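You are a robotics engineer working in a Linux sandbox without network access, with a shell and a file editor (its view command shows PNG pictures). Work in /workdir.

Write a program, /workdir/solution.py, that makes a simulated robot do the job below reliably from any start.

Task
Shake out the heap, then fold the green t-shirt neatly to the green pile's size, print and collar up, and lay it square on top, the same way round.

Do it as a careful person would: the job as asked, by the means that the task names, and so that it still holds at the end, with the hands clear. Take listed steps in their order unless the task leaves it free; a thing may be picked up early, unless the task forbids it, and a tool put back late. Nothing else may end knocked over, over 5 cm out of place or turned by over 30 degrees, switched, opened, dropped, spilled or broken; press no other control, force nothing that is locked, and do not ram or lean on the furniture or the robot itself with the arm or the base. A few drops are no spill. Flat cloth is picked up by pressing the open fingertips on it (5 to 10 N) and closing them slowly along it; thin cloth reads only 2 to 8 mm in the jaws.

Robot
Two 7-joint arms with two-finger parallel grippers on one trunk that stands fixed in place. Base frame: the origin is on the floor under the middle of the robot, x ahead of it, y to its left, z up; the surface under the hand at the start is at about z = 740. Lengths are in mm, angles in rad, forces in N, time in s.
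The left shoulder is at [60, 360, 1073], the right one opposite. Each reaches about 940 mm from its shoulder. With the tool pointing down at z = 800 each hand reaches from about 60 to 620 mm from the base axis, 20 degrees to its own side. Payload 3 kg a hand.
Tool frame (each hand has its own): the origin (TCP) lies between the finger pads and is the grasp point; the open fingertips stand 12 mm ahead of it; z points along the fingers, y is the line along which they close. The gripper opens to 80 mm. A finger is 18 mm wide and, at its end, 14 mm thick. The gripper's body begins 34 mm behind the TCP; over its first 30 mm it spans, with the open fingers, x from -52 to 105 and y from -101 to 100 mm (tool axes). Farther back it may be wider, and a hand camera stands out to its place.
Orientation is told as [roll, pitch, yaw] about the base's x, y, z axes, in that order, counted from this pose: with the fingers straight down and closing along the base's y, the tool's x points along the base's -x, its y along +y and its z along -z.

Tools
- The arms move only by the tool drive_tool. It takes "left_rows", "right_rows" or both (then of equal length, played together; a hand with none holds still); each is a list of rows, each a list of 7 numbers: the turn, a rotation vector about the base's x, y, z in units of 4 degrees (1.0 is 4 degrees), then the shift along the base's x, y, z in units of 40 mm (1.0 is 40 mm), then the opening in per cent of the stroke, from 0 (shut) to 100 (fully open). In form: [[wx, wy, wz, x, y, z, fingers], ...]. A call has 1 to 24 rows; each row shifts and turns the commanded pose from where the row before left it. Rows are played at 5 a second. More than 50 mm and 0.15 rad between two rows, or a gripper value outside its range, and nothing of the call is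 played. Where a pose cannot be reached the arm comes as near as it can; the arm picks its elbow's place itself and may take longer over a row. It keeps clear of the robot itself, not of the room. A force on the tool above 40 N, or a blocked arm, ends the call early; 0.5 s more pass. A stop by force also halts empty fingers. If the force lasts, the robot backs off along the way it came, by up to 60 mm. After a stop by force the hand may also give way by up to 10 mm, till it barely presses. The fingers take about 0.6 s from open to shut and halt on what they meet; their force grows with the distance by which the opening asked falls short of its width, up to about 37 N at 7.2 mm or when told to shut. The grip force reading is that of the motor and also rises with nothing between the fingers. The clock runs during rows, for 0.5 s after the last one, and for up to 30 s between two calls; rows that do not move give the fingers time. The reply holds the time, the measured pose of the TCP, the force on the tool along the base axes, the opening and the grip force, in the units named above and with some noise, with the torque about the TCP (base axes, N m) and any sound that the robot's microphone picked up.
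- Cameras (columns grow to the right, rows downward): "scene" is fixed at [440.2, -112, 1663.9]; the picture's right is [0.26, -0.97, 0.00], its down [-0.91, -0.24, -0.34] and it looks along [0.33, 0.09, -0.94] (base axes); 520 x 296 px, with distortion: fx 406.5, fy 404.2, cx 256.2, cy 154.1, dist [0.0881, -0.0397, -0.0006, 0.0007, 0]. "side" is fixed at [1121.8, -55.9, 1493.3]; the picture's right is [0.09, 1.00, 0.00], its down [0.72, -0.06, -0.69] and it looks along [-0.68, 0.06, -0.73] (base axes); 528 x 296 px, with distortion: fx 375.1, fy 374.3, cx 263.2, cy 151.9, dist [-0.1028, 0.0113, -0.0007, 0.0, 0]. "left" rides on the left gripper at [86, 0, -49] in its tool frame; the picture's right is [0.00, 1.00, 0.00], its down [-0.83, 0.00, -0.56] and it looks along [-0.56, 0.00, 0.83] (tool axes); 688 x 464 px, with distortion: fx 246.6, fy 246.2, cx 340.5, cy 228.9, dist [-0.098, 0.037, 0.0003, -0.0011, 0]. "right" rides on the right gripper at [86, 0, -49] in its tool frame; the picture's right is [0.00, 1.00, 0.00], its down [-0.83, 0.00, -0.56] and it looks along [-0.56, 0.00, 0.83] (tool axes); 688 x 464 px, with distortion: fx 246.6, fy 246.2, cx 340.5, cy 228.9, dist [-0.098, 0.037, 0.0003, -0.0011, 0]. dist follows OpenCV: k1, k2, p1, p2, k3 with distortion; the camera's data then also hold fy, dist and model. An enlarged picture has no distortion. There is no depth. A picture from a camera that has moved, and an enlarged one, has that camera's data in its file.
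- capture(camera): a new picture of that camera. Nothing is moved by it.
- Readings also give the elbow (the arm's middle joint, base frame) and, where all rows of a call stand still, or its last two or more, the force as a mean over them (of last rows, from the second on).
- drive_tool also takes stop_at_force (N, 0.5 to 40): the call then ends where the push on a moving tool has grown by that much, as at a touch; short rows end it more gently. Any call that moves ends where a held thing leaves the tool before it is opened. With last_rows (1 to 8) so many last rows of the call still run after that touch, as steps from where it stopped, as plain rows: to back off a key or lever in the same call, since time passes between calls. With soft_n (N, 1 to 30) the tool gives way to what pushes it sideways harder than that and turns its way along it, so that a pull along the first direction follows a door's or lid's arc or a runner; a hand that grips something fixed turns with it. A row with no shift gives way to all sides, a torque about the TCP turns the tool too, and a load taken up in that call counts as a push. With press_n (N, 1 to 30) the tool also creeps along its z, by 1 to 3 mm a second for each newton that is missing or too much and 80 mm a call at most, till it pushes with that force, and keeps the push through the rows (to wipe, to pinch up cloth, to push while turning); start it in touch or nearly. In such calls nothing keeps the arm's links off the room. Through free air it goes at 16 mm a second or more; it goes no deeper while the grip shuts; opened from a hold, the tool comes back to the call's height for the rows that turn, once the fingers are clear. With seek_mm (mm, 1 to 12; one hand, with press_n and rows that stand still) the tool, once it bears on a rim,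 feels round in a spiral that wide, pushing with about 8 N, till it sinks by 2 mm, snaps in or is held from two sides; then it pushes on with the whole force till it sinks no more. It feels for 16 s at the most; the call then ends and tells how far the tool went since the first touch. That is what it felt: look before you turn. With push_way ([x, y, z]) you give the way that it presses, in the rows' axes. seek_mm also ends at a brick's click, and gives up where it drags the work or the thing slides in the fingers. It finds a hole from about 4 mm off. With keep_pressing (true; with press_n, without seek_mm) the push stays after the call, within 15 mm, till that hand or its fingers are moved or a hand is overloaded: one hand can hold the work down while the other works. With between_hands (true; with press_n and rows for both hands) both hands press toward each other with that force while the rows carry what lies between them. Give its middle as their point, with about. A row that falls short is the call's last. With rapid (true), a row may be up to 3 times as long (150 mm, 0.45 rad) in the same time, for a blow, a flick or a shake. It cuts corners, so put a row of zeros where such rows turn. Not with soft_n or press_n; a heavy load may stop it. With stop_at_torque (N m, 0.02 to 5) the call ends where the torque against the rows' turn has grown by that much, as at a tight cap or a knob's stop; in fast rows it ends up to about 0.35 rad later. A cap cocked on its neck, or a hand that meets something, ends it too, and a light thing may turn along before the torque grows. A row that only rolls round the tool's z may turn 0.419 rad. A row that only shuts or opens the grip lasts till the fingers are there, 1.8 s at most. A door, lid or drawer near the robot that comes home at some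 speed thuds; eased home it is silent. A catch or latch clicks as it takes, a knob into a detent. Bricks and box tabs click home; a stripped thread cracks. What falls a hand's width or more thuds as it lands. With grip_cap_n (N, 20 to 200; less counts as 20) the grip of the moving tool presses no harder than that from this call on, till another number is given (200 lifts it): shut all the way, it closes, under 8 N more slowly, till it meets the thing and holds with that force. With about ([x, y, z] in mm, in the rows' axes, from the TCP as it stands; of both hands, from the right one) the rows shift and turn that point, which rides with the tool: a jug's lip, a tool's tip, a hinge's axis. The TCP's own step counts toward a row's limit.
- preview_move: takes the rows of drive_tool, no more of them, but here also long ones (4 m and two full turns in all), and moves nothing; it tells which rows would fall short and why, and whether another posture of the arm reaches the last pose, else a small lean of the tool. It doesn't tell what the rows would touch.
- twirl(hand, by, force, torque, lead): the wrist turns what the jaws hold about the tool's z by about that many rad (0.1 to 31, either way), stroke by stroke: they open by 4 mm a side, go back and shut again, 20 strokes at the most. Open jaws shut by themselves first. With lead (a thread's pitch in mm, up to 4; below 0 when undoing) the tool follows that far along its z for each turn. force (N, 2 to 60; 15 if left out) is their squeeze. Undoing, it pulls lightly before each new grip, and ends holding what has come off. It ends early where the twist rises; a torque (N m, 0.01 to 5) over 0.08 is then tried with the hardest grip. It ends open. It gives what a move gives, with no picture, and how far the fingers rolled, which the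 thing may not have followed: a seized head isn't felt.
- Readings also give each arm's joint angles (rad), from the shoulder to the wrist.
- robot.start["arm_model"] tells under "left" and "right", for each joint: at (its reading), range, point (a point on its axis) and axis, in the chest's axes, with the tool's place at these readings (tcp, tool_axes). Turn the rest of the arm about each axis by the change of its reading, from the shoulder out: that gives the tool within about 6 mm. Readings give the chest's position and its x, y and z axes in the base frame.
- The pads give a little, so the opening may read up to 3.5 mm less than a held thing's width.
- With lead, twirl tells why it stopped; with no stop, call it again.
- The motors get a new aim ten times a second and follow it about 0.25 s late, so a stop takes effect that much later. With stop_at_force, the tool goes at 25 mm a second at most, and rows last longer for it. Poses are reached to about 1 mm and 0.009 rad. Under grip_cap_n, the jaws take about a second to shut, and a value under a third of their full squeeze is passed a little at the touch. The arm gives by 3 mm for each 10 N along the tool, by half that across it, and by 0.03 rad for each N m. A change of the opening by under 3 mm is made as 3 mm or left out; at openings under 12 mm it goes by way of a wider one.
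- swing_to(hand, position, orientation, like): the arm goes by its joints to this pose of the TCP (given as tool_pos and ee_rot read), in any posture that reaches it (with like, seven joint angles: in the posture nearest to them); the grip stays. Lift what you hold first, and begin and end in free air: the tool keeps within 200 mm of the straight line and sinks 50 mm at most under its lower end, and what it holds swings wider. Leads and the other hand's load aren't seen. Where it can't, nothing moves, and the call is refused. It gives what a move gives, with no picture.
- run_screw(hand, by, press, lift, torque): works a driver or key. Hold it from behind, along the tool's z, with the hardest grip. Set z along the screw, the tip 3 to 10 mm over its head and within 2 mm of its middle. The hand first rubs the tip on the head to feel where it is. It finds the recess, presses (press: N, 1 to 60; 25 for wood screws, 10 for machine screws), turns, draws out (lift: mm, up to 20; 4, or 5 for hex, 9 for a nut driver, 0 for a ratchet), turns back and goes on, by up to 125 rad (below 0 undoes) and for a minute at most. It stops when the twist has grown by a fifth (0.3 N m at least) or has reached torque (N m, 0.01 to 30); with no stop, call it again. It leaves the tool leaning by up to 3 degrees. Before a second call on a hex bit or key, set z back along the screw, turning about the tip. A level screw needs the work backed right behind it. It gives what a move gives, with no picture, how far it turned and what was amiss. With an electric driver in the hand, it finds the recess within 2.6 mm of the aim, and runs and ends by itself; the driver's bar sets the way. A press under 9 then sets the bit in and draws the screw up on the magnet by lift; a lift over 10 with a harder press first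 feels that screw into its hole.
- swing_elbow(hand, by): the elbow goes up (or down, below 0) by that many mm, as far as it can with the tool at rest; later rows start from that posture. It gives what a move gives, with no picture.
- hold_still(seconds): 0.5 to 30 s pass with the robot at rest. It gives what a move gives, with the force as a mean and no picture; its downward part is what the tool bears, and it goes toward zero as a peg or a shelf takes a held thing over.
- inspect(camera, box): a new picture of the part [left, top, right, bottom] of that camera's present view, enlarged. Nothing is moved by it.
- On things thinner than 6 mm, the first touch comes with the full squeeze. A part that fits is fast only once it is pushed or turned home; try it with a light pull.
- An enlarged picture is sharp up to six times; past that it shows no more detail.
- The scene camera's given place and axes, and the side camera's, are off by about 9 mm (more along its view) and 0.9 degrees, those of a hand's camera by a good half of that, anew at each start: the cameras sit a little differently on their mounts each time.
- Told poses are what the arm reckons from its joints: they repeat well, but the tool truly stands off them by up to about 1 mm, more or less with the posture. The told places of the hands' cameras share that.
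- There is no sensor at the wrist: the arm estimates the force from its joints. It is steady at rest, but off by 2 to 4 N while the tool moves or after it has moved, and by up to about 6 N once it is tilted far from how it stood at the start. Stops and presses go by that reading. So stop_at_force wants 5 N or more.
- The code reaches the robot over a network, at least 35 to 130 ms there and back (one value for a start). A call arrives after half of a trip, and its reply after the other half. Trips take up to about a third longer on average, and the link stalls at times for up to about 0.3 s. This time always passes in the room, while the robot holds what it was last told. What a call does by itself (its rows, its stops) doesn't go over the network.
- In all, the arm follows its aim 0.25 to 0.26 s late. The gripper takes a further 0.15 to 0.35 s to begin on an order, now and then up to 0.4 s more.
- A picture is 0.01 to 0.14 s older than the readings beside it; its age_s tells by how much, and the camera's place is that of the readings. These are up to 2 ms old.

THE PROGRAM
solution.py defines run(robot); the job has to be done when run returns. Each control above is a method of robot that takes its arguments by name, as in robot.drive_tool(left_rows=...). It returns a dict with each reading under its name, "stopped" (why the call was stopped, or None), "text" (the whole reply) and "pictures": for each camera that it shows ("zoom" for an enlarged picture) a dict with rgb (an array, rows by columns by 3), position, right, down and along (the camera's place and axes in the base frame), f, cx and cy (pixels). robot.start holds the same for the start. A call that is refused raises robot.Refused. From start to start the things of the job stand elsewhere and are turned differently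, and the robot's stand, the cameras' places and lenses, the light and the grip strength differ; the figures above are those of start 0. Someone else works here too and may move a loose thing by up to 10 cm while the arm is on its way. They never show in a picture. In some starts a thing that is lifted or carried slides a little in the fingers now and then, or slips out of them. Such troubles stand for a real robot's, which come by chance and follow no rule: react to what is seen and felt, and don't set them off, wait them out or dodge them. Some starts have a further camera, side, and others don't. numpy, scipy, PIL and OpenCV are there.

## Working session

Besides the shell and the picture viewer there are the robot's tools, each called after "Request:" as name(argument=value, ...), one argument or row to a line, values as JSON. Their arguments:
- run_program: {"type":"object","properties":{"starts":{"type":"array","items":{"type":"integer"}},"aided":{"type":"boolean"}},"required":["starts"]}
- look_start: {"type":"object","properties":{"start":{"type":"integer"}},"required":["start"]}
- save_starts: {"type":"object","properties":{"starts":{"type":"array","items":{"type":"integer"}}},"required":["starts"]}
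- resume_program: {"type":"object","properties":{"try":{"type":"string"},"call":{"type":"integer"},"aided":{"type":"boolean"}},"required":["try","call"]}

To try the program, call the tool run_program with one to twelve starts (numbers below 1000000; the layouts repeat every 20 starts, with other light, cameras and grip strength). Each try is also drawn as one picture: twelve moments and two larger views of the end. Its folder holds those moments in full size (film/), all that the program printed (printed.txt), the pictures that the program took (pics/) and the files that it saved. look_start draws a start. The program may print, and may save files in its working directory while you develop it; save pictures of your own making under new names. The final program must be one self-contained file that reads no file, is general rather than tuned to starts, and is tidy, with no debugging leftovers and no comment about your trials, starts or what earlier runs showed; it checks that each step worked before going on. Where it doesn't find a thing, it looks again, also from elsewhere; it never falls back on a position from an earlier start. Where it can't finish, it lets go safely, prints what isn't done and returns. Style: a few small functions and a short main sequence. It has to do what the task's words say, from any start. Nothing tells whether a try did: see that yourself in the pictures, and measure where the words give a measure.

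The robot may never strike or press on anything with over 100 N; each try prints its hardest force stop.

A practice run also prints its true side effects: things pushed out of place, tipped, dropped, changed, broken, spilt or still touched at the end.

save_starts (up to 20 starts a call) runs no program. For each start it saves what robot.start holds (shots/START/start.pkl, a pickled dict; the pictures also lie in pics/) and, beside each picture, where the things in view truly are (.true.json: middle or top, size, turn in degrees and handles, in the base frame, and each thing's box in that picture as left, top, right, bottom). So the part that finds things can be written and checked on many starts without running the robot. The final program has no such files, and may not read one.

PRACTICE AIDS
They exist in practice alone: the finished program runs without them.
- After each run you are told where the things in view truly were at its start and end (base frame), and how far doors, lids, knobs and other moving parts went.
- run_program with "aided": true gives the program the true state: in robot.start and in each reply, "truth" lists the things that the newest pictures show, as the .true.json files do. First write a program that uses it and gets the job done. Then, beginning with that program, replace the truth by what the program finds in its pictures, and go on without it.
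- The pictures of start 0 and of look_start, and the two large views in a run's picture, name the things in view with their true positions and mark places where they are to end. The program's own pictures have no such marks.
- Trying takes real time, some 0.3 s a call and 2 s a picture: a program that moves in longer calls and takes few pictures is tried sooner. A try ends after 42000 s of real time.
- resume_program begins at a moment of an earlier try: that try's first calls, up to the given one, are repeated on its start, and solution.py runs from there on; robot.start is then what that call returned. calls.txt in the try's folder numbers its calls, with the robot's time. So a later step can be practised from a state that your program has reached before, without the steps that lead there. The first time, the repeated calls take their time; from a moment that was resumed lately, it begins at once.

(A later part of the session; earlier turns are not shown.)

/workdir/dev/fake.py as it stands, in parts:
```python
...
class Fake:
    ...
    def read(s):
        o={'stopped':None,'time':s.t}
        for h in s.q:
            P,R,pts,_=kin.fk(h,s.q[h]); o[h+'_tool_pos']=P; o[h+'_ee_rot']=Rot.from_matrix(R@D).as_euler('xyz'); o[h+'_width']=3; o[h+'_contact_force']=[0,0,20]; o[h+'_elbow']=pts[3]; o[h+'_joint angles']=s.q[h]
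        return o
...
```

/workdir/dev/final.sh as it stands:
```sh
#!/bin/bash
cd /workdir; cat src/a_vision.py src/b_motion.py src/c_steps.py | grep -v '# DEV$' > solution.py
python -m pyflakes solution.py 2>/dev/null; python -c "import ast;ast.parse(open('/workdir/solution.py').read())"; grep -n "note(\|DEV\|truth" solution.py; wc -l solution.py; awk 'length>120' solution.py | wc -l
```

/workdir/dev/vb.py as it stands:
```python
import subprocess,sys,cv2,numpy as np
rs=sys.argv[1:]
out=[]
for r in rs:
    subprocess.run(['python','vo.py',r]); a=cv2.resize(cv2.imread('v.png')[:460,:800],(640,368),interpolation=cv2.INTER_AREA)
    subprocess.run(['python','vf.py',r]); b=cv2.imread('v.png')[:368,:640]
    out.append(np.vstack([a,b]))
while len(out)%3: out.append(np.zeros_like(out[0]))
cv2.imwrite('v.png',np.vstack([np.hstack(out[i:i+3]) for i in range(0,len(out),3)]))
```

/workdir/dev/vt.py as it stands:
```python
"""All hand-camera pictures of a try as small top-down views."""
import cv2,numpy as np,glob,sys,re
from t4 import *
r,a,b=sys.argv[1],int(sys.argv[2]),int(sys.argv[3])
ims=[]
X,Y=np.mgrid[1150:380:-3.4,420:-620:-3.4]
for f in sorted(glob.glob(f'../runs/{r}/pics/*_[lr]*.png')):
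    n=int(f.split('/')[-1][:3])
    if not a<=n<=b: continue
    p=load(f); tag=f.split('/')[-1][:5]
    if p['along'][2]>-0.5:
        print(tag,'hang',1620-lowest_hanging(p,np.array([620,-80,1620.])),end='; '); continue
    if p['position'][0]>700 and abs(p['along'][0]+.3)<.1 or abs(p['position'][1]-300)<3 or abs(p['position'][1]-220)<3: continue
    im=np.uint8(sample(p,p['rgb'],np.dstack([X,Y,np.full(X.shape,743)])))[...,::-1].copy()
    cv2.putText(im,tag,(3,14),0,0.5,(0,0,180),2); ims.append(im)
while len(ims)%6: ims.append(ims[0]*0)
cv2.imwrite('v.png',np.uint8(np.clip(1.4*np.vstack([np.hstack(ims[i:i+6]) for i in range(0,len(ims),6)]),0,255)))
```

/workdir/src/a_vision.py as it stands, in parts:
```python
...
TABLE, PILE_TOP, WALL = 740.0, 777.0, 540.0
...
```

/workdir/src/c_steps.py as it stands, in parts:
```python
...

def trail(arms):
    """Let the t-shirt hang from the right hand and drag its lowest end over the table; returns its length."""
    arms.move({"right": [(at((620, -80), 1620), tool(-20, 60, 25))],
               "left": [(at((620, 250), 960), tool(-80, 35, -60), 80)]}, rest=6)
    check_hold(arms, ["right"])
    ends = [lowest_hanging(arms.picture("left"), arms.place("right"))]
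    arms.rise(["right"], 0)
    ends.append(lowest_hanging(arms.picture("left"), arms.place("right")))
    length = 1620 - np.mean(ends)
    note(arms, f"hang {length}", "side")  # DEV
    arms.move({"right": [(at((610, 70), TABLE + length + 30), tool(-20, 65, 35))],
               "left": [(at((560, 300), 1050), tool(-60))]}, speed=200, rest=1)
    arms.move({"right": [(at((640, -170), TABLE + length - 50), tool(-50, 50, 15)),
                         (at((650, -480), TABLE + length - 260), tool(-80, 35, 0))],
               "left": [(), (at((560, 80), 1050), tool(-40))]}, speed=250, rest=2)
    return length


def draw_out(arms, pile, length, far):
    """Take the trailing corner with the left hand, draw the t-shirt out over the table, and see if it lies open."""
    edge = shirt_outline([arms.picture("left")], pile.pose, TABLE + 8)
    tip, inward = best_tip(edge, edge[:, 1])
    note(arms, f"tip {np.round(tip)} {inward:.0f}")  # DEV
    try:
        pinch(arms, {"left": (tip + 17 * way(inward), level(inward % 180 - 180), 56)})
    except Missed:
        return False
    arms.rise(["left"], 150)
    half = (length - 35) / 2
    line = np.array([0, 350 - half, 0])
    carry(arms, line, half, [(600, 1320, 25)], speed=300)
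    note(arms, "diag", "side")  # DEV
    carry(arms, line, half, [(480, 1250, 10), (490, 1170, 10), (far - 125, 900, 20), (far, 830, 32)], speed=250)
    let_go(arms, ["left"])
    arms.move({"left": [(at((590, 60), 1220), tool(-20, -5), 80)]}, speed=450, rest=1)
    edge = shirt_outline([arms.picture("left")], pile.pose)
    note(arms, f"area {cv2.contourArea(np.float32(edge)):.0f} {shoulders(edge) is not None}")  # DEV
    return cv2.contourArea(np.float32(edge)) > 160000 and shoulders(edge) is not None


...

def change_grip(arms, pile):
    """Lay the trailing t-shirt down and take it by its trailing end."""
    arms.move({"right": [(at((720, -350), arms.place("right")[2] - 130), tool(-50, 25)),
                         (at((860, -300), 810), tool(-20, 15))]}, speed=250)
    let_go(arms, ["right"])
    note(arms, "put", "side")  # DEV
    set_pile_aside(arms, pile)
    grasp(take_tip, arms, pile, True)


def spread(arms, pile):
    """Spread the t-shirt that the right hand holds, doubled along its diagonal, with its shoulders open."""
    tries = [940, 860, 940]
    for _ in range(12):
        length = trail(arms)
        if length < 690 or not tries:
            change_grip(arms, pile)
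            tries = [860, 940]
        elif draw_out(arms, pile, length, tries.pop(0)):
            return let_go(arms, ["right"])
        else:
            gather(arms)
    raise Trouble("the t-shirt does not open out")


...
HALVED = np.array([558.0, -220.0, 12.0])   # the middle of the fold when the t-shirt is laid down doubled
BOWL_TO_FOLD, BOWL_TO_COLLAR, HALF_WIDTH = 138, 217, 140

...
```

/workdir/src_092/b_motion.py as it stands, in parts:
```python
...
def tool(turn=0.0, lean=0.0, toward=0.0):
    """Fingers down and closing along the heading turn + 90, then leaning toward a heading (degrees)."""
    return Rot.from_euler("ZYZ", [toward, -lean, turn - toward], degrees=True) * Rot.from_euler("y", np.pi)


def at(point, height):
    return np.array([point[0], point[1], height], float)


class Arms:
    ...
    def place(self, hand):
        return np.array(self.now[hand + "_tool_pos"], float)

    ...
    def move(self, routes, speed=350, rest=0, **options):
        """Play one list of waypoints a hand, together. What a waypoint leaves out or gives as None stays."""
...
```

View /workdir/dev/v.png

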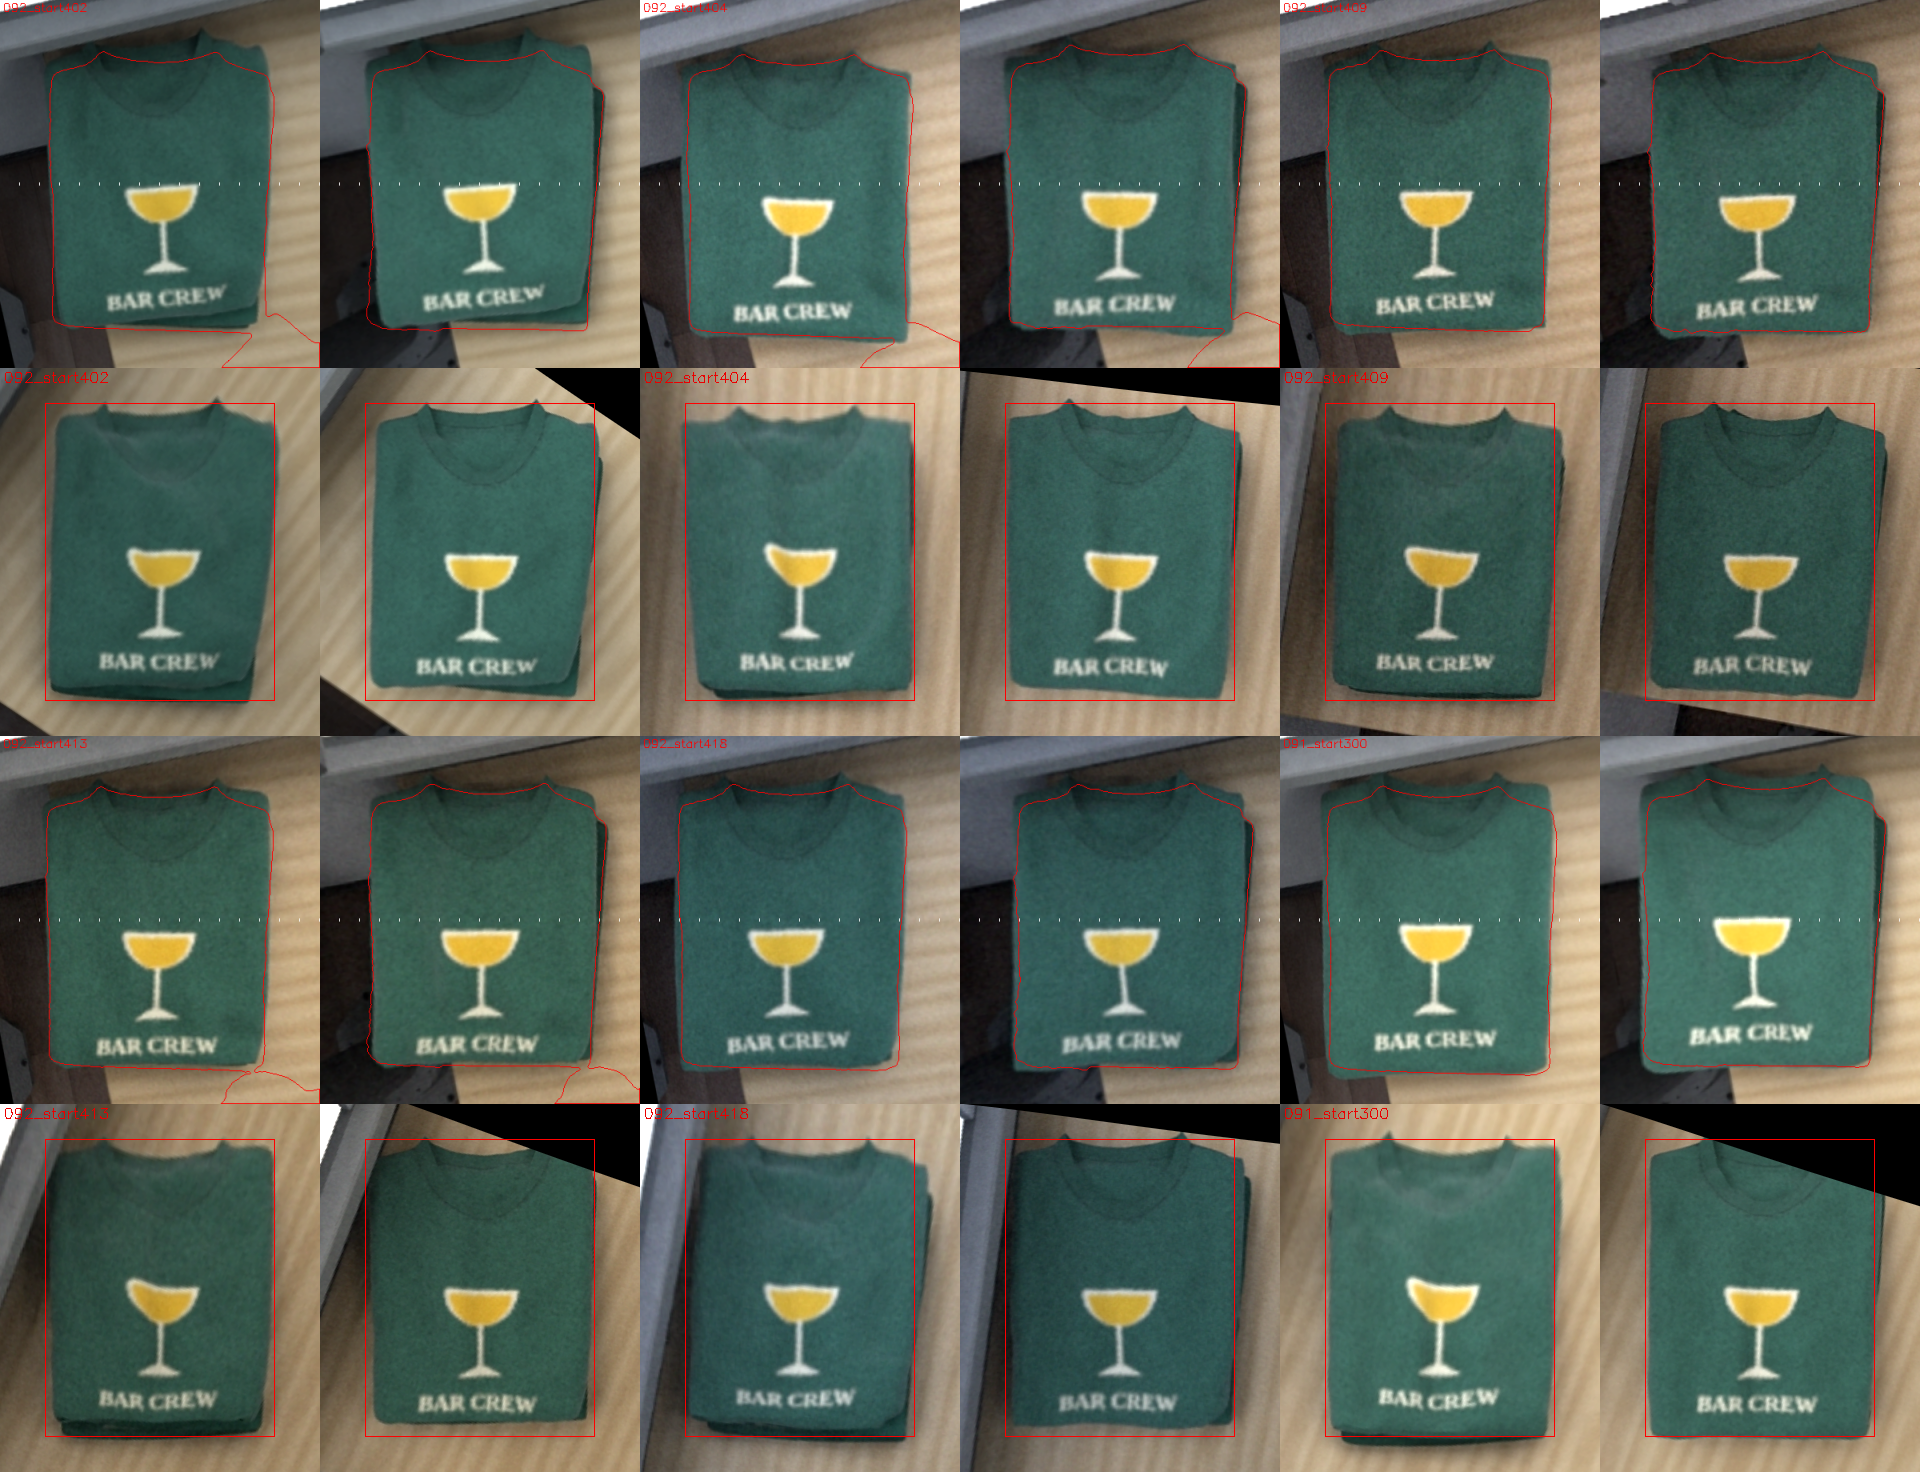

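```bash
cd /workdir; python - <<'EOF'
s=open('src/c_steps.py').read()
s=s.replace('''def trail(arms):
    """Let the t-shirt hang from the right hand and drag its lowest end over the table; returns its length."""
''','''def hang(arms):
    """Let the t-shirt hang from the right hand with its lowest end just over the table; returns its length."""
''')
s=s.replace('''               "left": [(at((560, 300), 1050), tool(-60))]}, speed=200, rest=1)
    arms.move({"right": [(at((640, -170), TABLE + length - 50), tool(-50, 50, 15)),
                         (at((650, -480), TABLE + length - 260), tool(-80, 35, 0))],
               "left": [(), (at((560, 80), 1050), tool(-40))]}, speed=250, rest=2)
    return length
''','''               "left": [(at((560, 300), 1050), tool(-60))]}, speed=200, rest=1)
    return length
''')
s=s.replace('''    """Take the trailing corner with the left hand, draw the t-shirt out over the table, and see if it lies open."""
''','''    """Trail the lowest corner, take it with the left hand, draw the t-shirt out, and see if it lies open."""
    arms.move({"right": [(at((640, -170), TABLE + length - 50), tool(-50, 50, 15)),
                         (at((650, -480), TABLE + length - 260), tool(-80, 35, 0))],
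               "left": [(), (at((560, 80), 1050), tool(-40))]}, speed=250, rest=2)
''')
s=s.replace('''def change_grip(arms, pile):
    """Lay the trailing t-shirt down and take it by its trailing end."""
    arms.move({"right": [(at((720, -350), arms.place("right")[2] - 130), tool(-50, 25)),
                         (at((860, -300), 810), tool(-20, 15))]}, speed=250)
''','''def change_grip(arms, pile, length):
    """Lay the hanging t-shirt down, clear of the table's edges, and take it by its lowest end."""
    arms.move({"right": [(at((640, -90), TABLE + length - 50), tool(-40, 50, 15)),
                         (at((680, -290), TABLE + length - 230), tool(-50, 35)),
                         (at((850, -230), 810), tool(-20, 15))]}, speed=250)
''')
s=s.replace('length = trail(arms)','length = hang(arms)').replace('            change_grip(arms, pile)\n','            change_grip(arms, pile, length)\n')
s=s.replace('HALF_WIDTH = 138, 217, 140','HALF_WIDTH = 140, 217, 140')
open('src/c_steps.py','w').write(s)
EOF
grep -n "trail\|hang(" src/*.py dev/r[123].py dev/hooks.py; bash dev/final.sh; rm -rf src_093; cp -r src src_093
```

```text
src/c_steps.py:144:def hang(arms):
src/c_steps.py:208:        length = hang(arms)
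750 solution.py
0
```

Request:
run_program(
  starts=[500,501,503,506,507,508,510,511,512,514,515,516],
)

```text
start 500: the program ran to its end; ended at 274 s after 149 calls; force stops 0; side effects: none; picture: runs/093_start500/film.png
truly, at the start (base frame, mm): green t-shirt middle [698.0, -232.0, 784.0], its own corners (two of the hem, then the upper outer ends) [[792.0, -225.0, 743.0], [688.0, -251.0, 742.0], [779.0, -107.0, 752.0], [767.0, -292.0, 741.0]], the middle of its top edge [589.0, -201.0, 744.0], 12% lying open; folded green t-shirt middle [836.0, 265.0, 769.0], turned -83.0 degrees; folded green t-shirt middle [841.0, 264.0, 749.0], turned -86.0 degrees
truly, at the end (base frame, mm): green t-shirt middle [821.0, 256.0, 791.0], its own corners (two of the hem, then the upper outer ends) [[946.0, 335.0, 781.0], [957.0, 260.0, 780.0], [867.0, 311.0, 783.0], [898.0, 235.0, 789.0]], the middle of its top edge [998.0, 303.0, 781.0], 29% lying open

start 501: the program ran to its end; ended at 289 s after 147 calls; force stops 0; side effects: none; picture: runs/093_start501/film.png
truly, at the start (base frame, mm): green t-shirt middle [698.0, -233.0, 784.0], its own corners (two of the hem, then the upper outer ends) [[792.0, -225.0, 743.0], [688.0, -251.0, 742.0], [779.0, -108.0, 752.0], [767.0, -292.0, 741.0]], the middle of its top edge [589.0, -201.0, 744.0], 12% lying open; folded green t-shirt middle [781.0, 319.0, 769.0], turned -96.0 degrees; folded green t-shirt middle [785.0, 306.0, 749.0], turned -98.0 degrees
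truly, at the end (base frame, mm): green t-shirt middle [771.0, 337.0, 791.0], its own corners (two of the hem, then the upper outer ends) [[901.0, 401.0, 781.0], [915.0, 325.0, 781.0], [827.0, 404.0, 780.0], [822.0, 320.0, 795.0]], the middle of its top edge [948.0, 367.0, 781.0], 28% lying open

start 503: the program ran to its end; ended at 285 s after 149 calls; force stops 0; side effects: none; picture: runs/093_start503/film.png
truly, at the start (base frame, mm): green t-shirt middle [698.0, -233.0, 784.0], its own corners (two of the hem, then the upper outer ends) [[792.0, -225.0, 743.0], [688.0, -251.0, 742.0], [779.0, -108.0, 752.0], [767.0, -292.0, 741.0]], the middle of its top edge [589.0, -201.0, 744.0], 12% lying open; folded green t-shirt middle [804.0, 323.0, 769.0], turned -96.0 degrees; folded green t-shirt middle [808.0, 310.0, 749.0], turned -99.0 degrees
truly, at the end (base frame, mm): green t-shirt middle [791.0, 330.0, 789.0], its own corners (two of the hem, then the upper outer ends) [[913.0, 392.0, 781.0], [899.0, 316.0, 787.0], [868.0, 381.0, 780.0], [852.0, 283.0, 790.0]], the middle of its top edge [982.0, 371.0, 781.0], 30% lying open

start 506: the program ran to its end; ended at 293 s after 152 calls; force stops 0; side effects: none; picture: runs/093_start506/film.png
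truly, at the start (base frame, mm): green t-shirt middle [698.0, -232.0, 784.0], its own corners (two of the hem, then the upper outer ends) [[792.0, -225.0, 743.0], [688.0, -251.0, 742.0], [779.0, -107.0, 752.0], [767.0, -292.0, 741.0]], the middle of its top edge [589.0, -201.0, 744.0], 12% lying open; folded green t-shirt middle [787.0, 329.0, 769.0], turned -93.0 degrees; folded green t-shirt middle [792.0, 317.0, 749.0], turned -96.0 degrees
truly, at the end (base frame, mm): green t-shirt middle [773.0, 335.0, 790.0], its own corners (two of the hem, then the upper outer ends) [[901.0, 370.0, 781.0], [918.0, 313.0, 781.0], [825.0, 398.0, 780.0], [840.0, 290.0, 788.0]], the middle of its top edge [960.0, 364.0, 781.0], 28% lying open

start 507: the program ran to its end; ended at 287 s after 148 calls; force stops 0; side effects: none; picture: runs/093_start507/film.png
truly, at the start (base frame, mm): green t-shirt middle [682.0, -187.0, 784.0], its own corners (two of the hem, then the upper outer ends) [[588.0, -195.0, 743.0], [692.0, -169.0, 742.0], [601.0, -313.0, 752.0], [613.0, -128.0, 741.0]], the middle of its top edge [791.0, -219.0, 744.0], 12% lying open; folded green t-shirt middle [809.0, 296.0, 769.0], turned -93.0 degrees; folded green t-shirt middle [814.0, 283.0, 749.0], turned -96.0 degrees
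truly, at the end (base frame, mm): green t-shirt middle [796.0, 302.0, 791.0], its own corners (two of the hem, then the upper outer ends) [[923.0, 354.0, 781.0], [927.0, 303.0, 789.0], [847.0, 364.0, 785.0], [850.0, 278.0, 788.0]], the middle of its top edge [982.0, 335.0, 781.0], 29% lying open

start 508: the program ran to its end; ended at 297 s after 148 calls; force stops 0; side effects: none; picture: runs/093_start508/film.png
truly, at the start (base frame, mm): green t-shirt middle [698.0, -232.0, 784.0], its own corners (two of the hem, then the upper outer ends) [[792.0, -225.0, 743.0], [688.0, -251.0, 742.0], [779.0, -107.0, 752.0], [767.0, -292.0, 741.0]], the middle of its top edge [589.0, -201.0, 744.0], 12% lying open; folded green t-shirt middle [740.0, 299.0, 769.0], turned -91.0 degrees; folded green t-shirt middle [746.0, 289.0, 749.0], turned -93.0 degrees
truly, at the end (base frame, mm): green t-shirt middle [732.0, 298.0, 790.0], its own corners (two of the hem, then the upper outer ends) [[858.0, 359.0, 781.0], [879.0, 280.0, 781.0], [786.0, 368.0, 780.0], [778.0, 271.0, 795.0]], the middle of its top edge [907.0, 341.0, 781.0], 29% lying open

start 510: the program ran to its end; ended at 270 s after 146 calls; force stops 0; side effects: none; picture: runs/093_start510/film.png
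truly, at the start (base frame, mm): green t-shirt middle [698.0, -233.0, 784.0], its own corners (two of the hem, then the upper outer ends) [[792.0, -225.0, 743.0], [688.0, -251.0, 742.0], [779.0, -108.0, 752.0], [767.0, -292.0, 741.0]], the middle of its top edge [589.0, -201.0, 744.0], 12% lying open; folded green t-shirt middle [742.0, 262.0, 769.0], turned -80.0 degrees; folded green t-shirt middle [747.0, 264.0, 749.0], turned -83.0 degrees
truly, at the end (base frame, mm): green t-shirt middle [733.0, 262.0, 790.0], its own corners (two of the hem, then the upper outer ends) [[832.0, 318.0, 781.0], [872.0, 247.0, 785.0], [780.0, 333.0, 780.0], [797.0, 237.0, 788.0]], the middle of its top edge [907.0, 337.0, 781.0], 30% lying open

start 511: the program ran to its end; ended at 281 s after 150 calls; force stops 0; side effects: none; picture: runs/093_start511/film.png
truly, at the start (base frame, mm): green t-shirt middle [682.0, -187.0, 784.0], its own corners (two of the hem, then the upper outer ends) [[588.0, -195.0, 743.0], [692.0, -169.0, 742.0], [601.0, -313.0, 752.0], [613.0, -128.0, 741.0]], the middle of its top edge [791.0, -219.0, 744.0], 12% lying open; folded green t-shirt middle [781.0, 270.0, 769.0], turned -109.0 degrees; folded green t-shirt middle [780.0, 271.0, 749.0], turned -112.0 degrees
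truly, at the end (base frame, mm): green t-shirt middle [779.0, 290.0, 790.0], its own corners (two of the hem, then the upper outer ends) [[913.0, 320.0, 780.0], [918.0, 250.0, 785.0], [838.0, 341.0, 780.0], [833.0, 239.0, 788.0]], the middle of its top edge [964.0, 302.0, 781.0], 29% lying open

start 512: the program ran to its end; ended at 284 s after 148 calls; force stops 0; side effects: none; picture: runs/093_start512/film.png
truly, at the start (base frame, mm): green t-shirt middle [698.0, -233.0, 784.0], its own corners (two of the hem, then the upper outer ends) [[792.0, -225.0, 743.0], [688.0, -251.0, 742.0], [779.0, -108.0, 752.0], [767.0, -292.0, 741.0]], the middle of its top edge [589.0, -201.0, 744.0], 12% lying open; folded green t-shirt middle [738.0, 303.0, 769.0], turned -73.0 degrees; folded green t-shirt middle [742.0, 297.0, 749.0], turned -76.0 degrees
truly, at the end (base frame, mm): green t-shirt middle [722.0, 304.0, 790.0], its own corners (two of the hem, then the upper outer ends) [[843.0, 404.0, 781.0], [855.0, 338.0, 781.0], [745.0, 373.0, 780.0], [797.0, 281.0, 789.0]], the middle of its top edge [885.0, 381.0, 781.0], 28% lying open

start 514: the program ran to its end; ended at 303 s after 159 calls; force stops 0; side effects: none; picture: runs/093_start514/film.png
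truly, at the start (base frame, mm): green t-shirt middle [698.0, -233.0, 784.0], its own corners (two of the hem, then the upper outer ends) [[792.0, -225.0, 743.0], [688.0, -251.0, 742.0], [779.0, -108.0, 752.0], [767.0, -292.0, 741.0]], the middle of its top edge [589.0, -201.0, 744.0], 12% lying open; folded green t-shirt middle [723.0, 273.0, 769.0], turned -82.0 degrees; folded green t-shirt middle [727.0, 274.0, 749.0], turned -84.0 degrees
truly, at the end (base frame, mm): green t-shirt middle [703.0, 271.0, 790.0], its own corners (two of the hem, then the upper outer ends) [[827.0, 357.0, 781.0], [832.0, 287.0, 781.0], [735.0, 346.0, 780.0], [757.0, 271.0, 785.0]], the middle of its top edge [874.0, 334.0, 781.0], 29% lying open

start 515: the program ran to its end; ended at 278 s after 148 calls; force stops 0; side effects: none; picture: runs/093_start515/film.png
truly, at the start (base frame, mm): green t-shirt middle [682.0, -188.0, 784.0], its own corners (two of the hem, then the upper outer ends) [[588.0, -195.0, 743.0], [692.0, -169.0, 742.0], [601.0, -313.0, 752.0], [613.0, -128.0, 741.0]], the middle of its top edge [791.0, -219.0, 744.0], 12% lying open; folded green t-shirt middle [765.0, 330.0, 769.0], turned -75.0 degrees; folded green t-shirt middle [770.0, 326.0, 749.0], turned -78.0 degrees
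truly, at the end (base frame, mm): green t-shirt middle [753.0, 326.0, 790.0], its own corners (two of the hem, then the upper outer ends) [[850.0, 389.0, 781.0], [907.0, 328.0, 787.0], [792.0, 387.0, 780.0], [808.0, 303.0, 788.0]], the middle of its top edge [923.0, 410.0, 781.0], 29% lying open

start 516: the program ran to its end; ended at 289 s after 147 calls; force stops 0; side effects: none; picture: runs/093_start516/film.png
truly, at the start (base frame, mm): green t-shirt middle [682.0, -188.0, 784.0], its own corners (two of the hem, then the upper outer ends) [[588.0, -195.0, 743.0], [692.0, -169.0, 742.0], [601.0, -313.0, 752.0], [613.0, -128.0, 741.0]], the middle of its top edge [791.0, -219.0, 744.0], 12% lying open; folded green t-shirt middle [828.0, 290.0, 769.0], turned -104.0 degrees; folded green t-shirt middle [829.0, 286.0, 749.0], turned -107.0 degrees
truly, at the end (base frame, mm): green t-shirt middle [827.0, 304.0, 791.0], its own corners (two of the hem, then the upper outer ends) [[944.0, 336.0, 781.0], [964.0, 258.0, 782.0], [899.0, 351.0, 780.0], [866.0, 267.0, 792.0]], the middle of its top edge [1017.0, 326.0, 781.0], 29% lying open
```

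```bash
cd /workdir/dev; tail ../runs/093*/printed.txt; python me.py 093; python vb.py $(cd ../runs; ls -d 093* | head -6); cp v.png v1.png; python vb.py $(cd ../runs; ls -d 093* | tail -6); cp v.png v2.png
```

```text
==> ../runs/093_start500/printed.txt <==

==> ../runs/093_start501/printed.txt <==

==> ../runs/093_start503/printed.txt <==

==> ../runs/093_start506/printed.txt <==

==> ../runs/093_start507/printed.txt <==

==> ../runs/093_start508/printed.txt <==

==> ../runs/093_start510/printed.txt <==

==> ../runs/093_start511/printed.txt <==

==> ../runs/093_start512/printed.txt <==

==> ../runs/093_start514/printed.txt <==

==> ../runs/093_start515/printed.txt <==

==> ../runs/093_start516/printed.txt <==
093_start500  pile [596 324  79] top [-36   0   1] bare [ 166  146  145 -181 -183  141 -147] fold [ 181  159  161 -188 -185  143 -146] halved [ 221 -147 -148 -151  141   12]
093_start501  pile [594 319  80] top [-34  -6   3] bare [ 167  146  146 -182 -184  141 -146] fold [ 180  158  165 -189 -181  142 -144] halved [ 215 -142 -145 -145  142   12]
093_start503  pile [595 326  79] top [-24   6   6] bare [ 161  140  140 -179 -180  138 -144] fold [ 187  158  169 -187 -174  138 -144] halved [ 216 -142 -147 -150  119   12]
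093_start506  pile [594 321  77] top [-32   7   3] bare [ 172  152  152 -186 -188  145 -151] fold [ 191  167  172 -192 -187  150 -146] halved [ 222 -147 -147 -147  137   12]
093_start507  pile [598 328  78] top [-32  -4   2] bare [ 166  146  145 -182 -203  141 -146] fold [ 182  165  164 -191 -183  140 -142] halved [ 213 -145 -145 -142  137   13]
093_start508  pile [593 321  79] top [-32  -5   4] bare [ 171  151  151 -186 -187  147 -150] fold [ 189  165  175 -193 -179  149 -148] halved [ 210 -139 -140 -141  135   12]
093_start510  pile [604 326  75] top [-27   5   3] bare [ 167  148  147 -183 -184  142 -148] fold [ 190  171  175 -191 -177  144 -147] halved [ 219 -149 -149 -142  136   11]
093_start511  pile [597 325  77] top [-32   2   3] bare [ 167  145  145 -182 -183  141 -146] fold [ 183  165  166 -185 -175  144 -145] halved [ 223 -142 -143 -148  133   13]
093_start512  pile [591 323  78] top [-36   3   2] bare [ 171  151  150 -185 -186  144 -150] fold [ 183  165  167 -185 -181  147 -148] halved [ 215 -142 -144 -146  139   13]
093_start514  pile [594 322  78] top [-38   2   3] bare [ 168  148  148 -184 -185  143 -148] fold [ 178  160  163 -187 -186  148 -145] halved [ 220 -141 -145 -147  141   12]
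093_start515  pile [591 321  80] top [-29   5   5] bare [ 168  148  147 -183 -184  143 -146] fold [ 191  174  172 -188 -176  142 -145] halved [ 218 -147 -147 -145  133   11]
093_start516  pile [595 326  78] top [-32   8   6] bare [ 169  148  148 -184 -184  144 -148] fold [ 195  174  173 -190 -181  148 -146] halved [ 221 -138 -146 -149  136   13]
```

View /workdir/dev/v1.png

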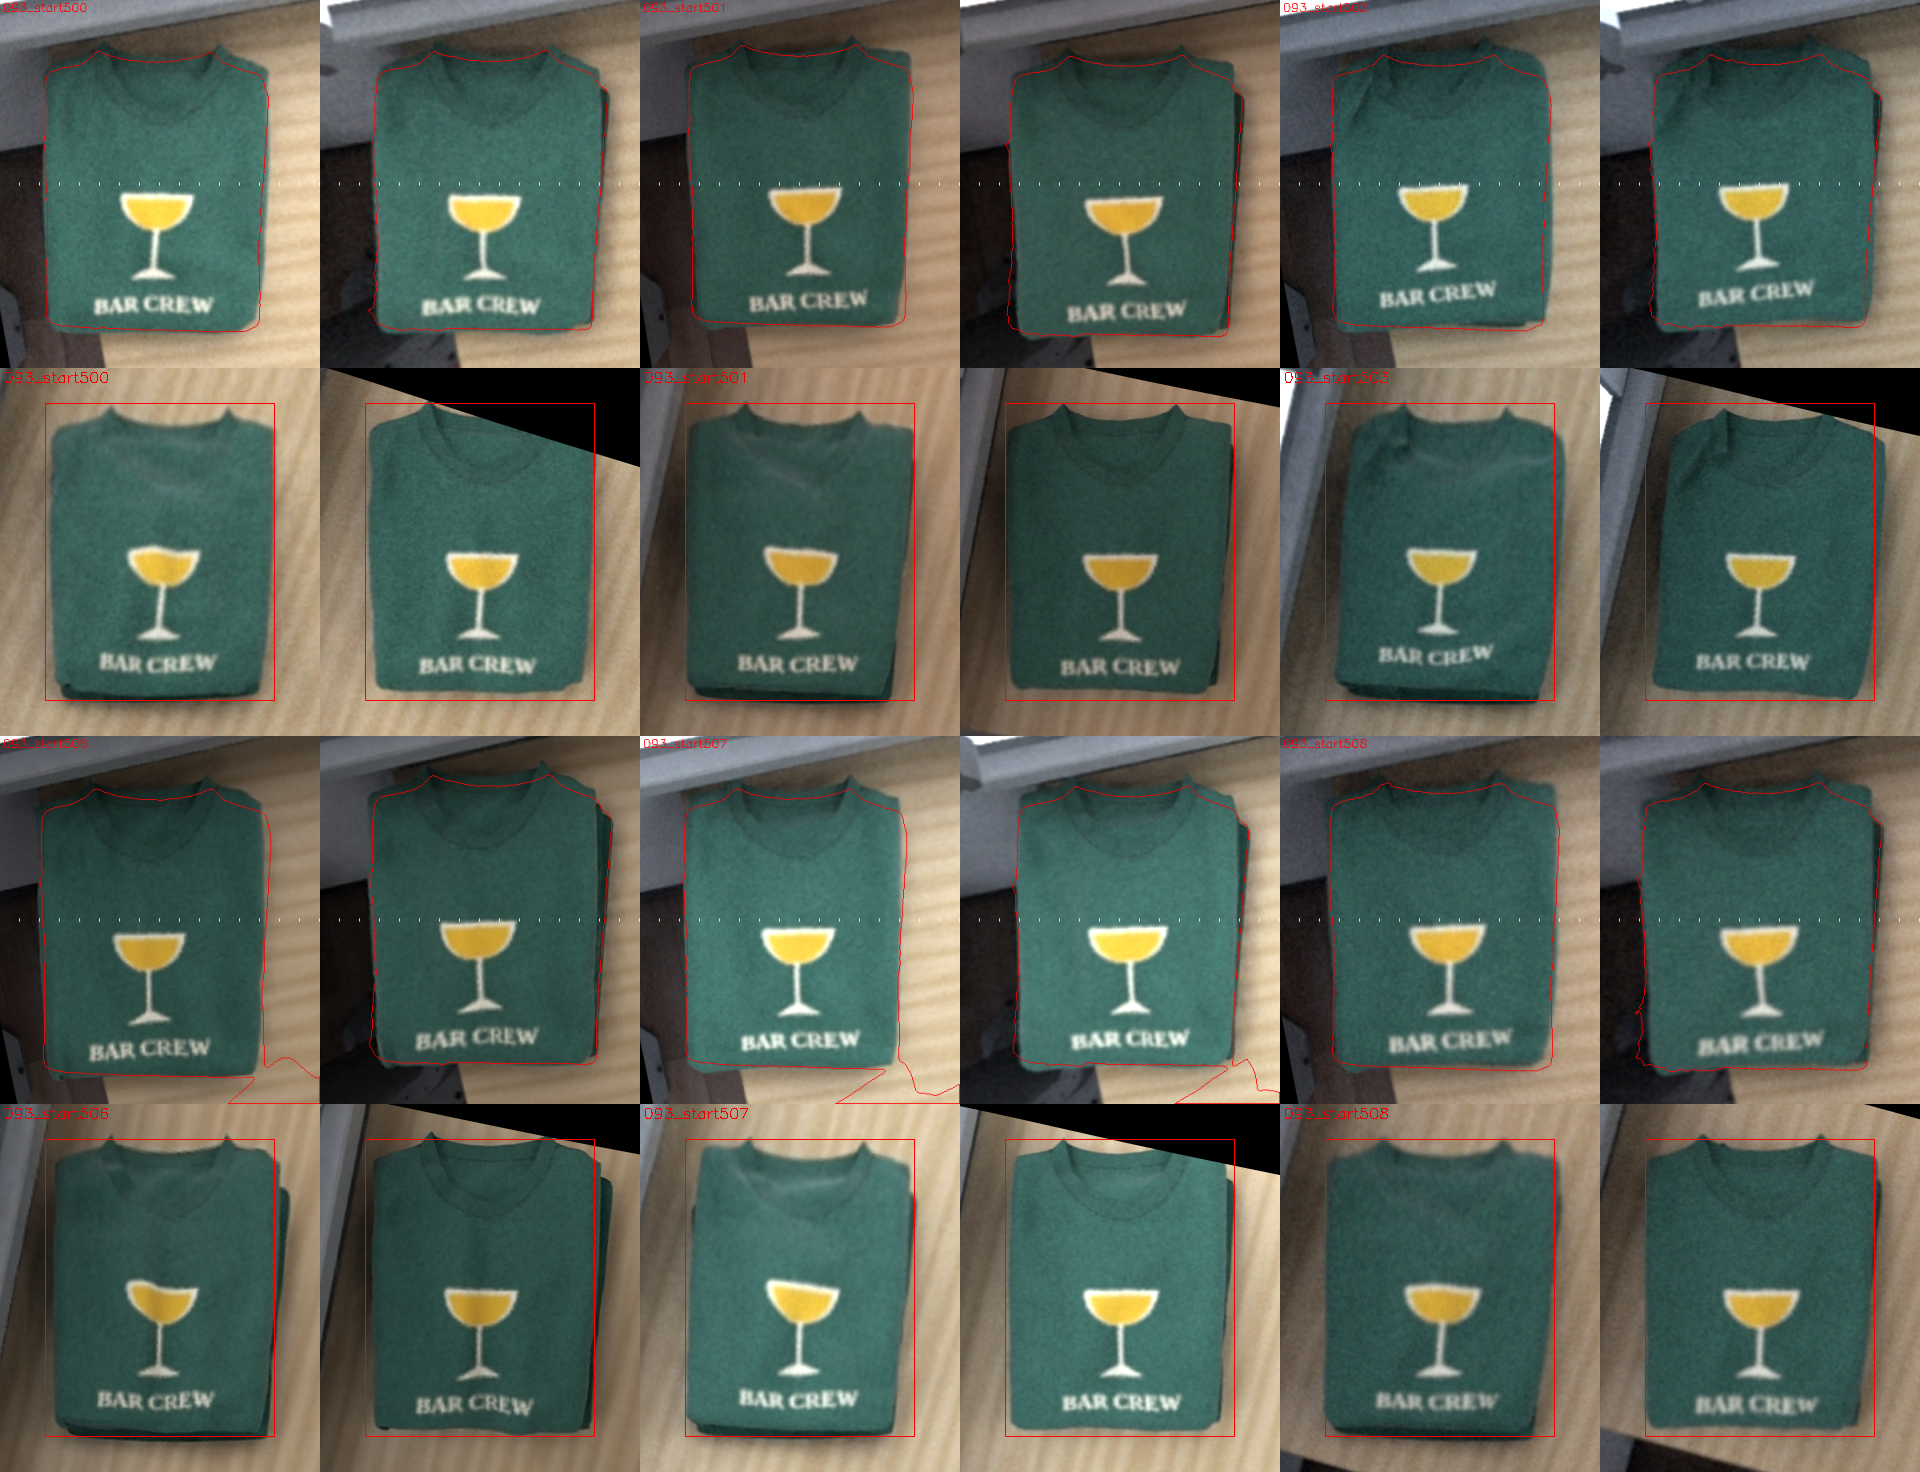

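View /workdir/dev/v2.png

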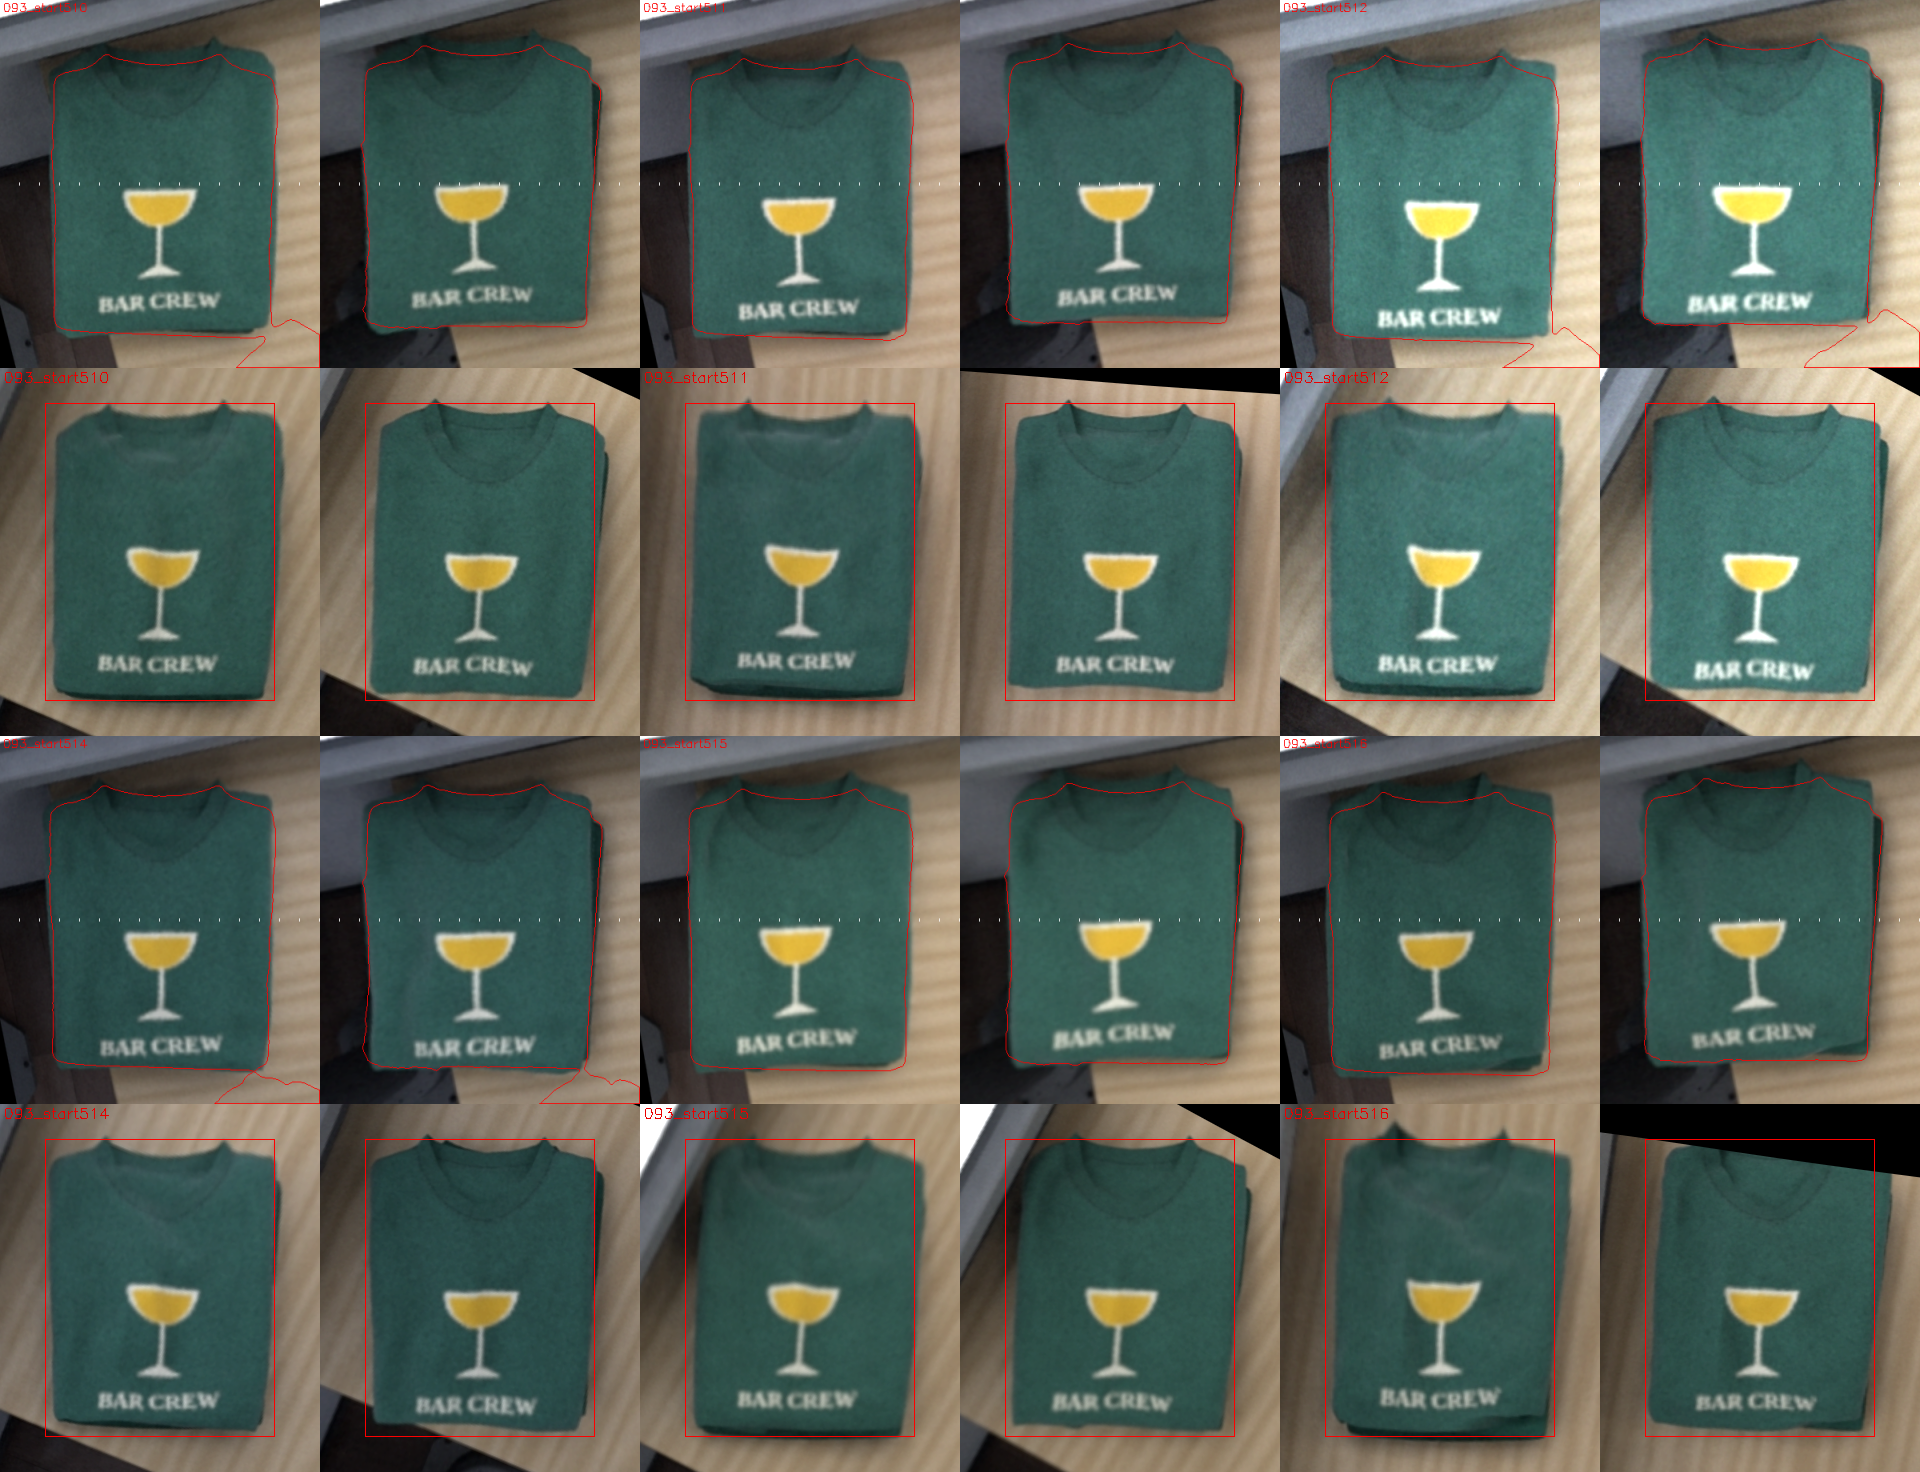

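```bash
cd /workdir/dev; python vt.py 093_start503 1 999
```

```text
046_l hang 776.0; 048_l hang 760.0; 
```

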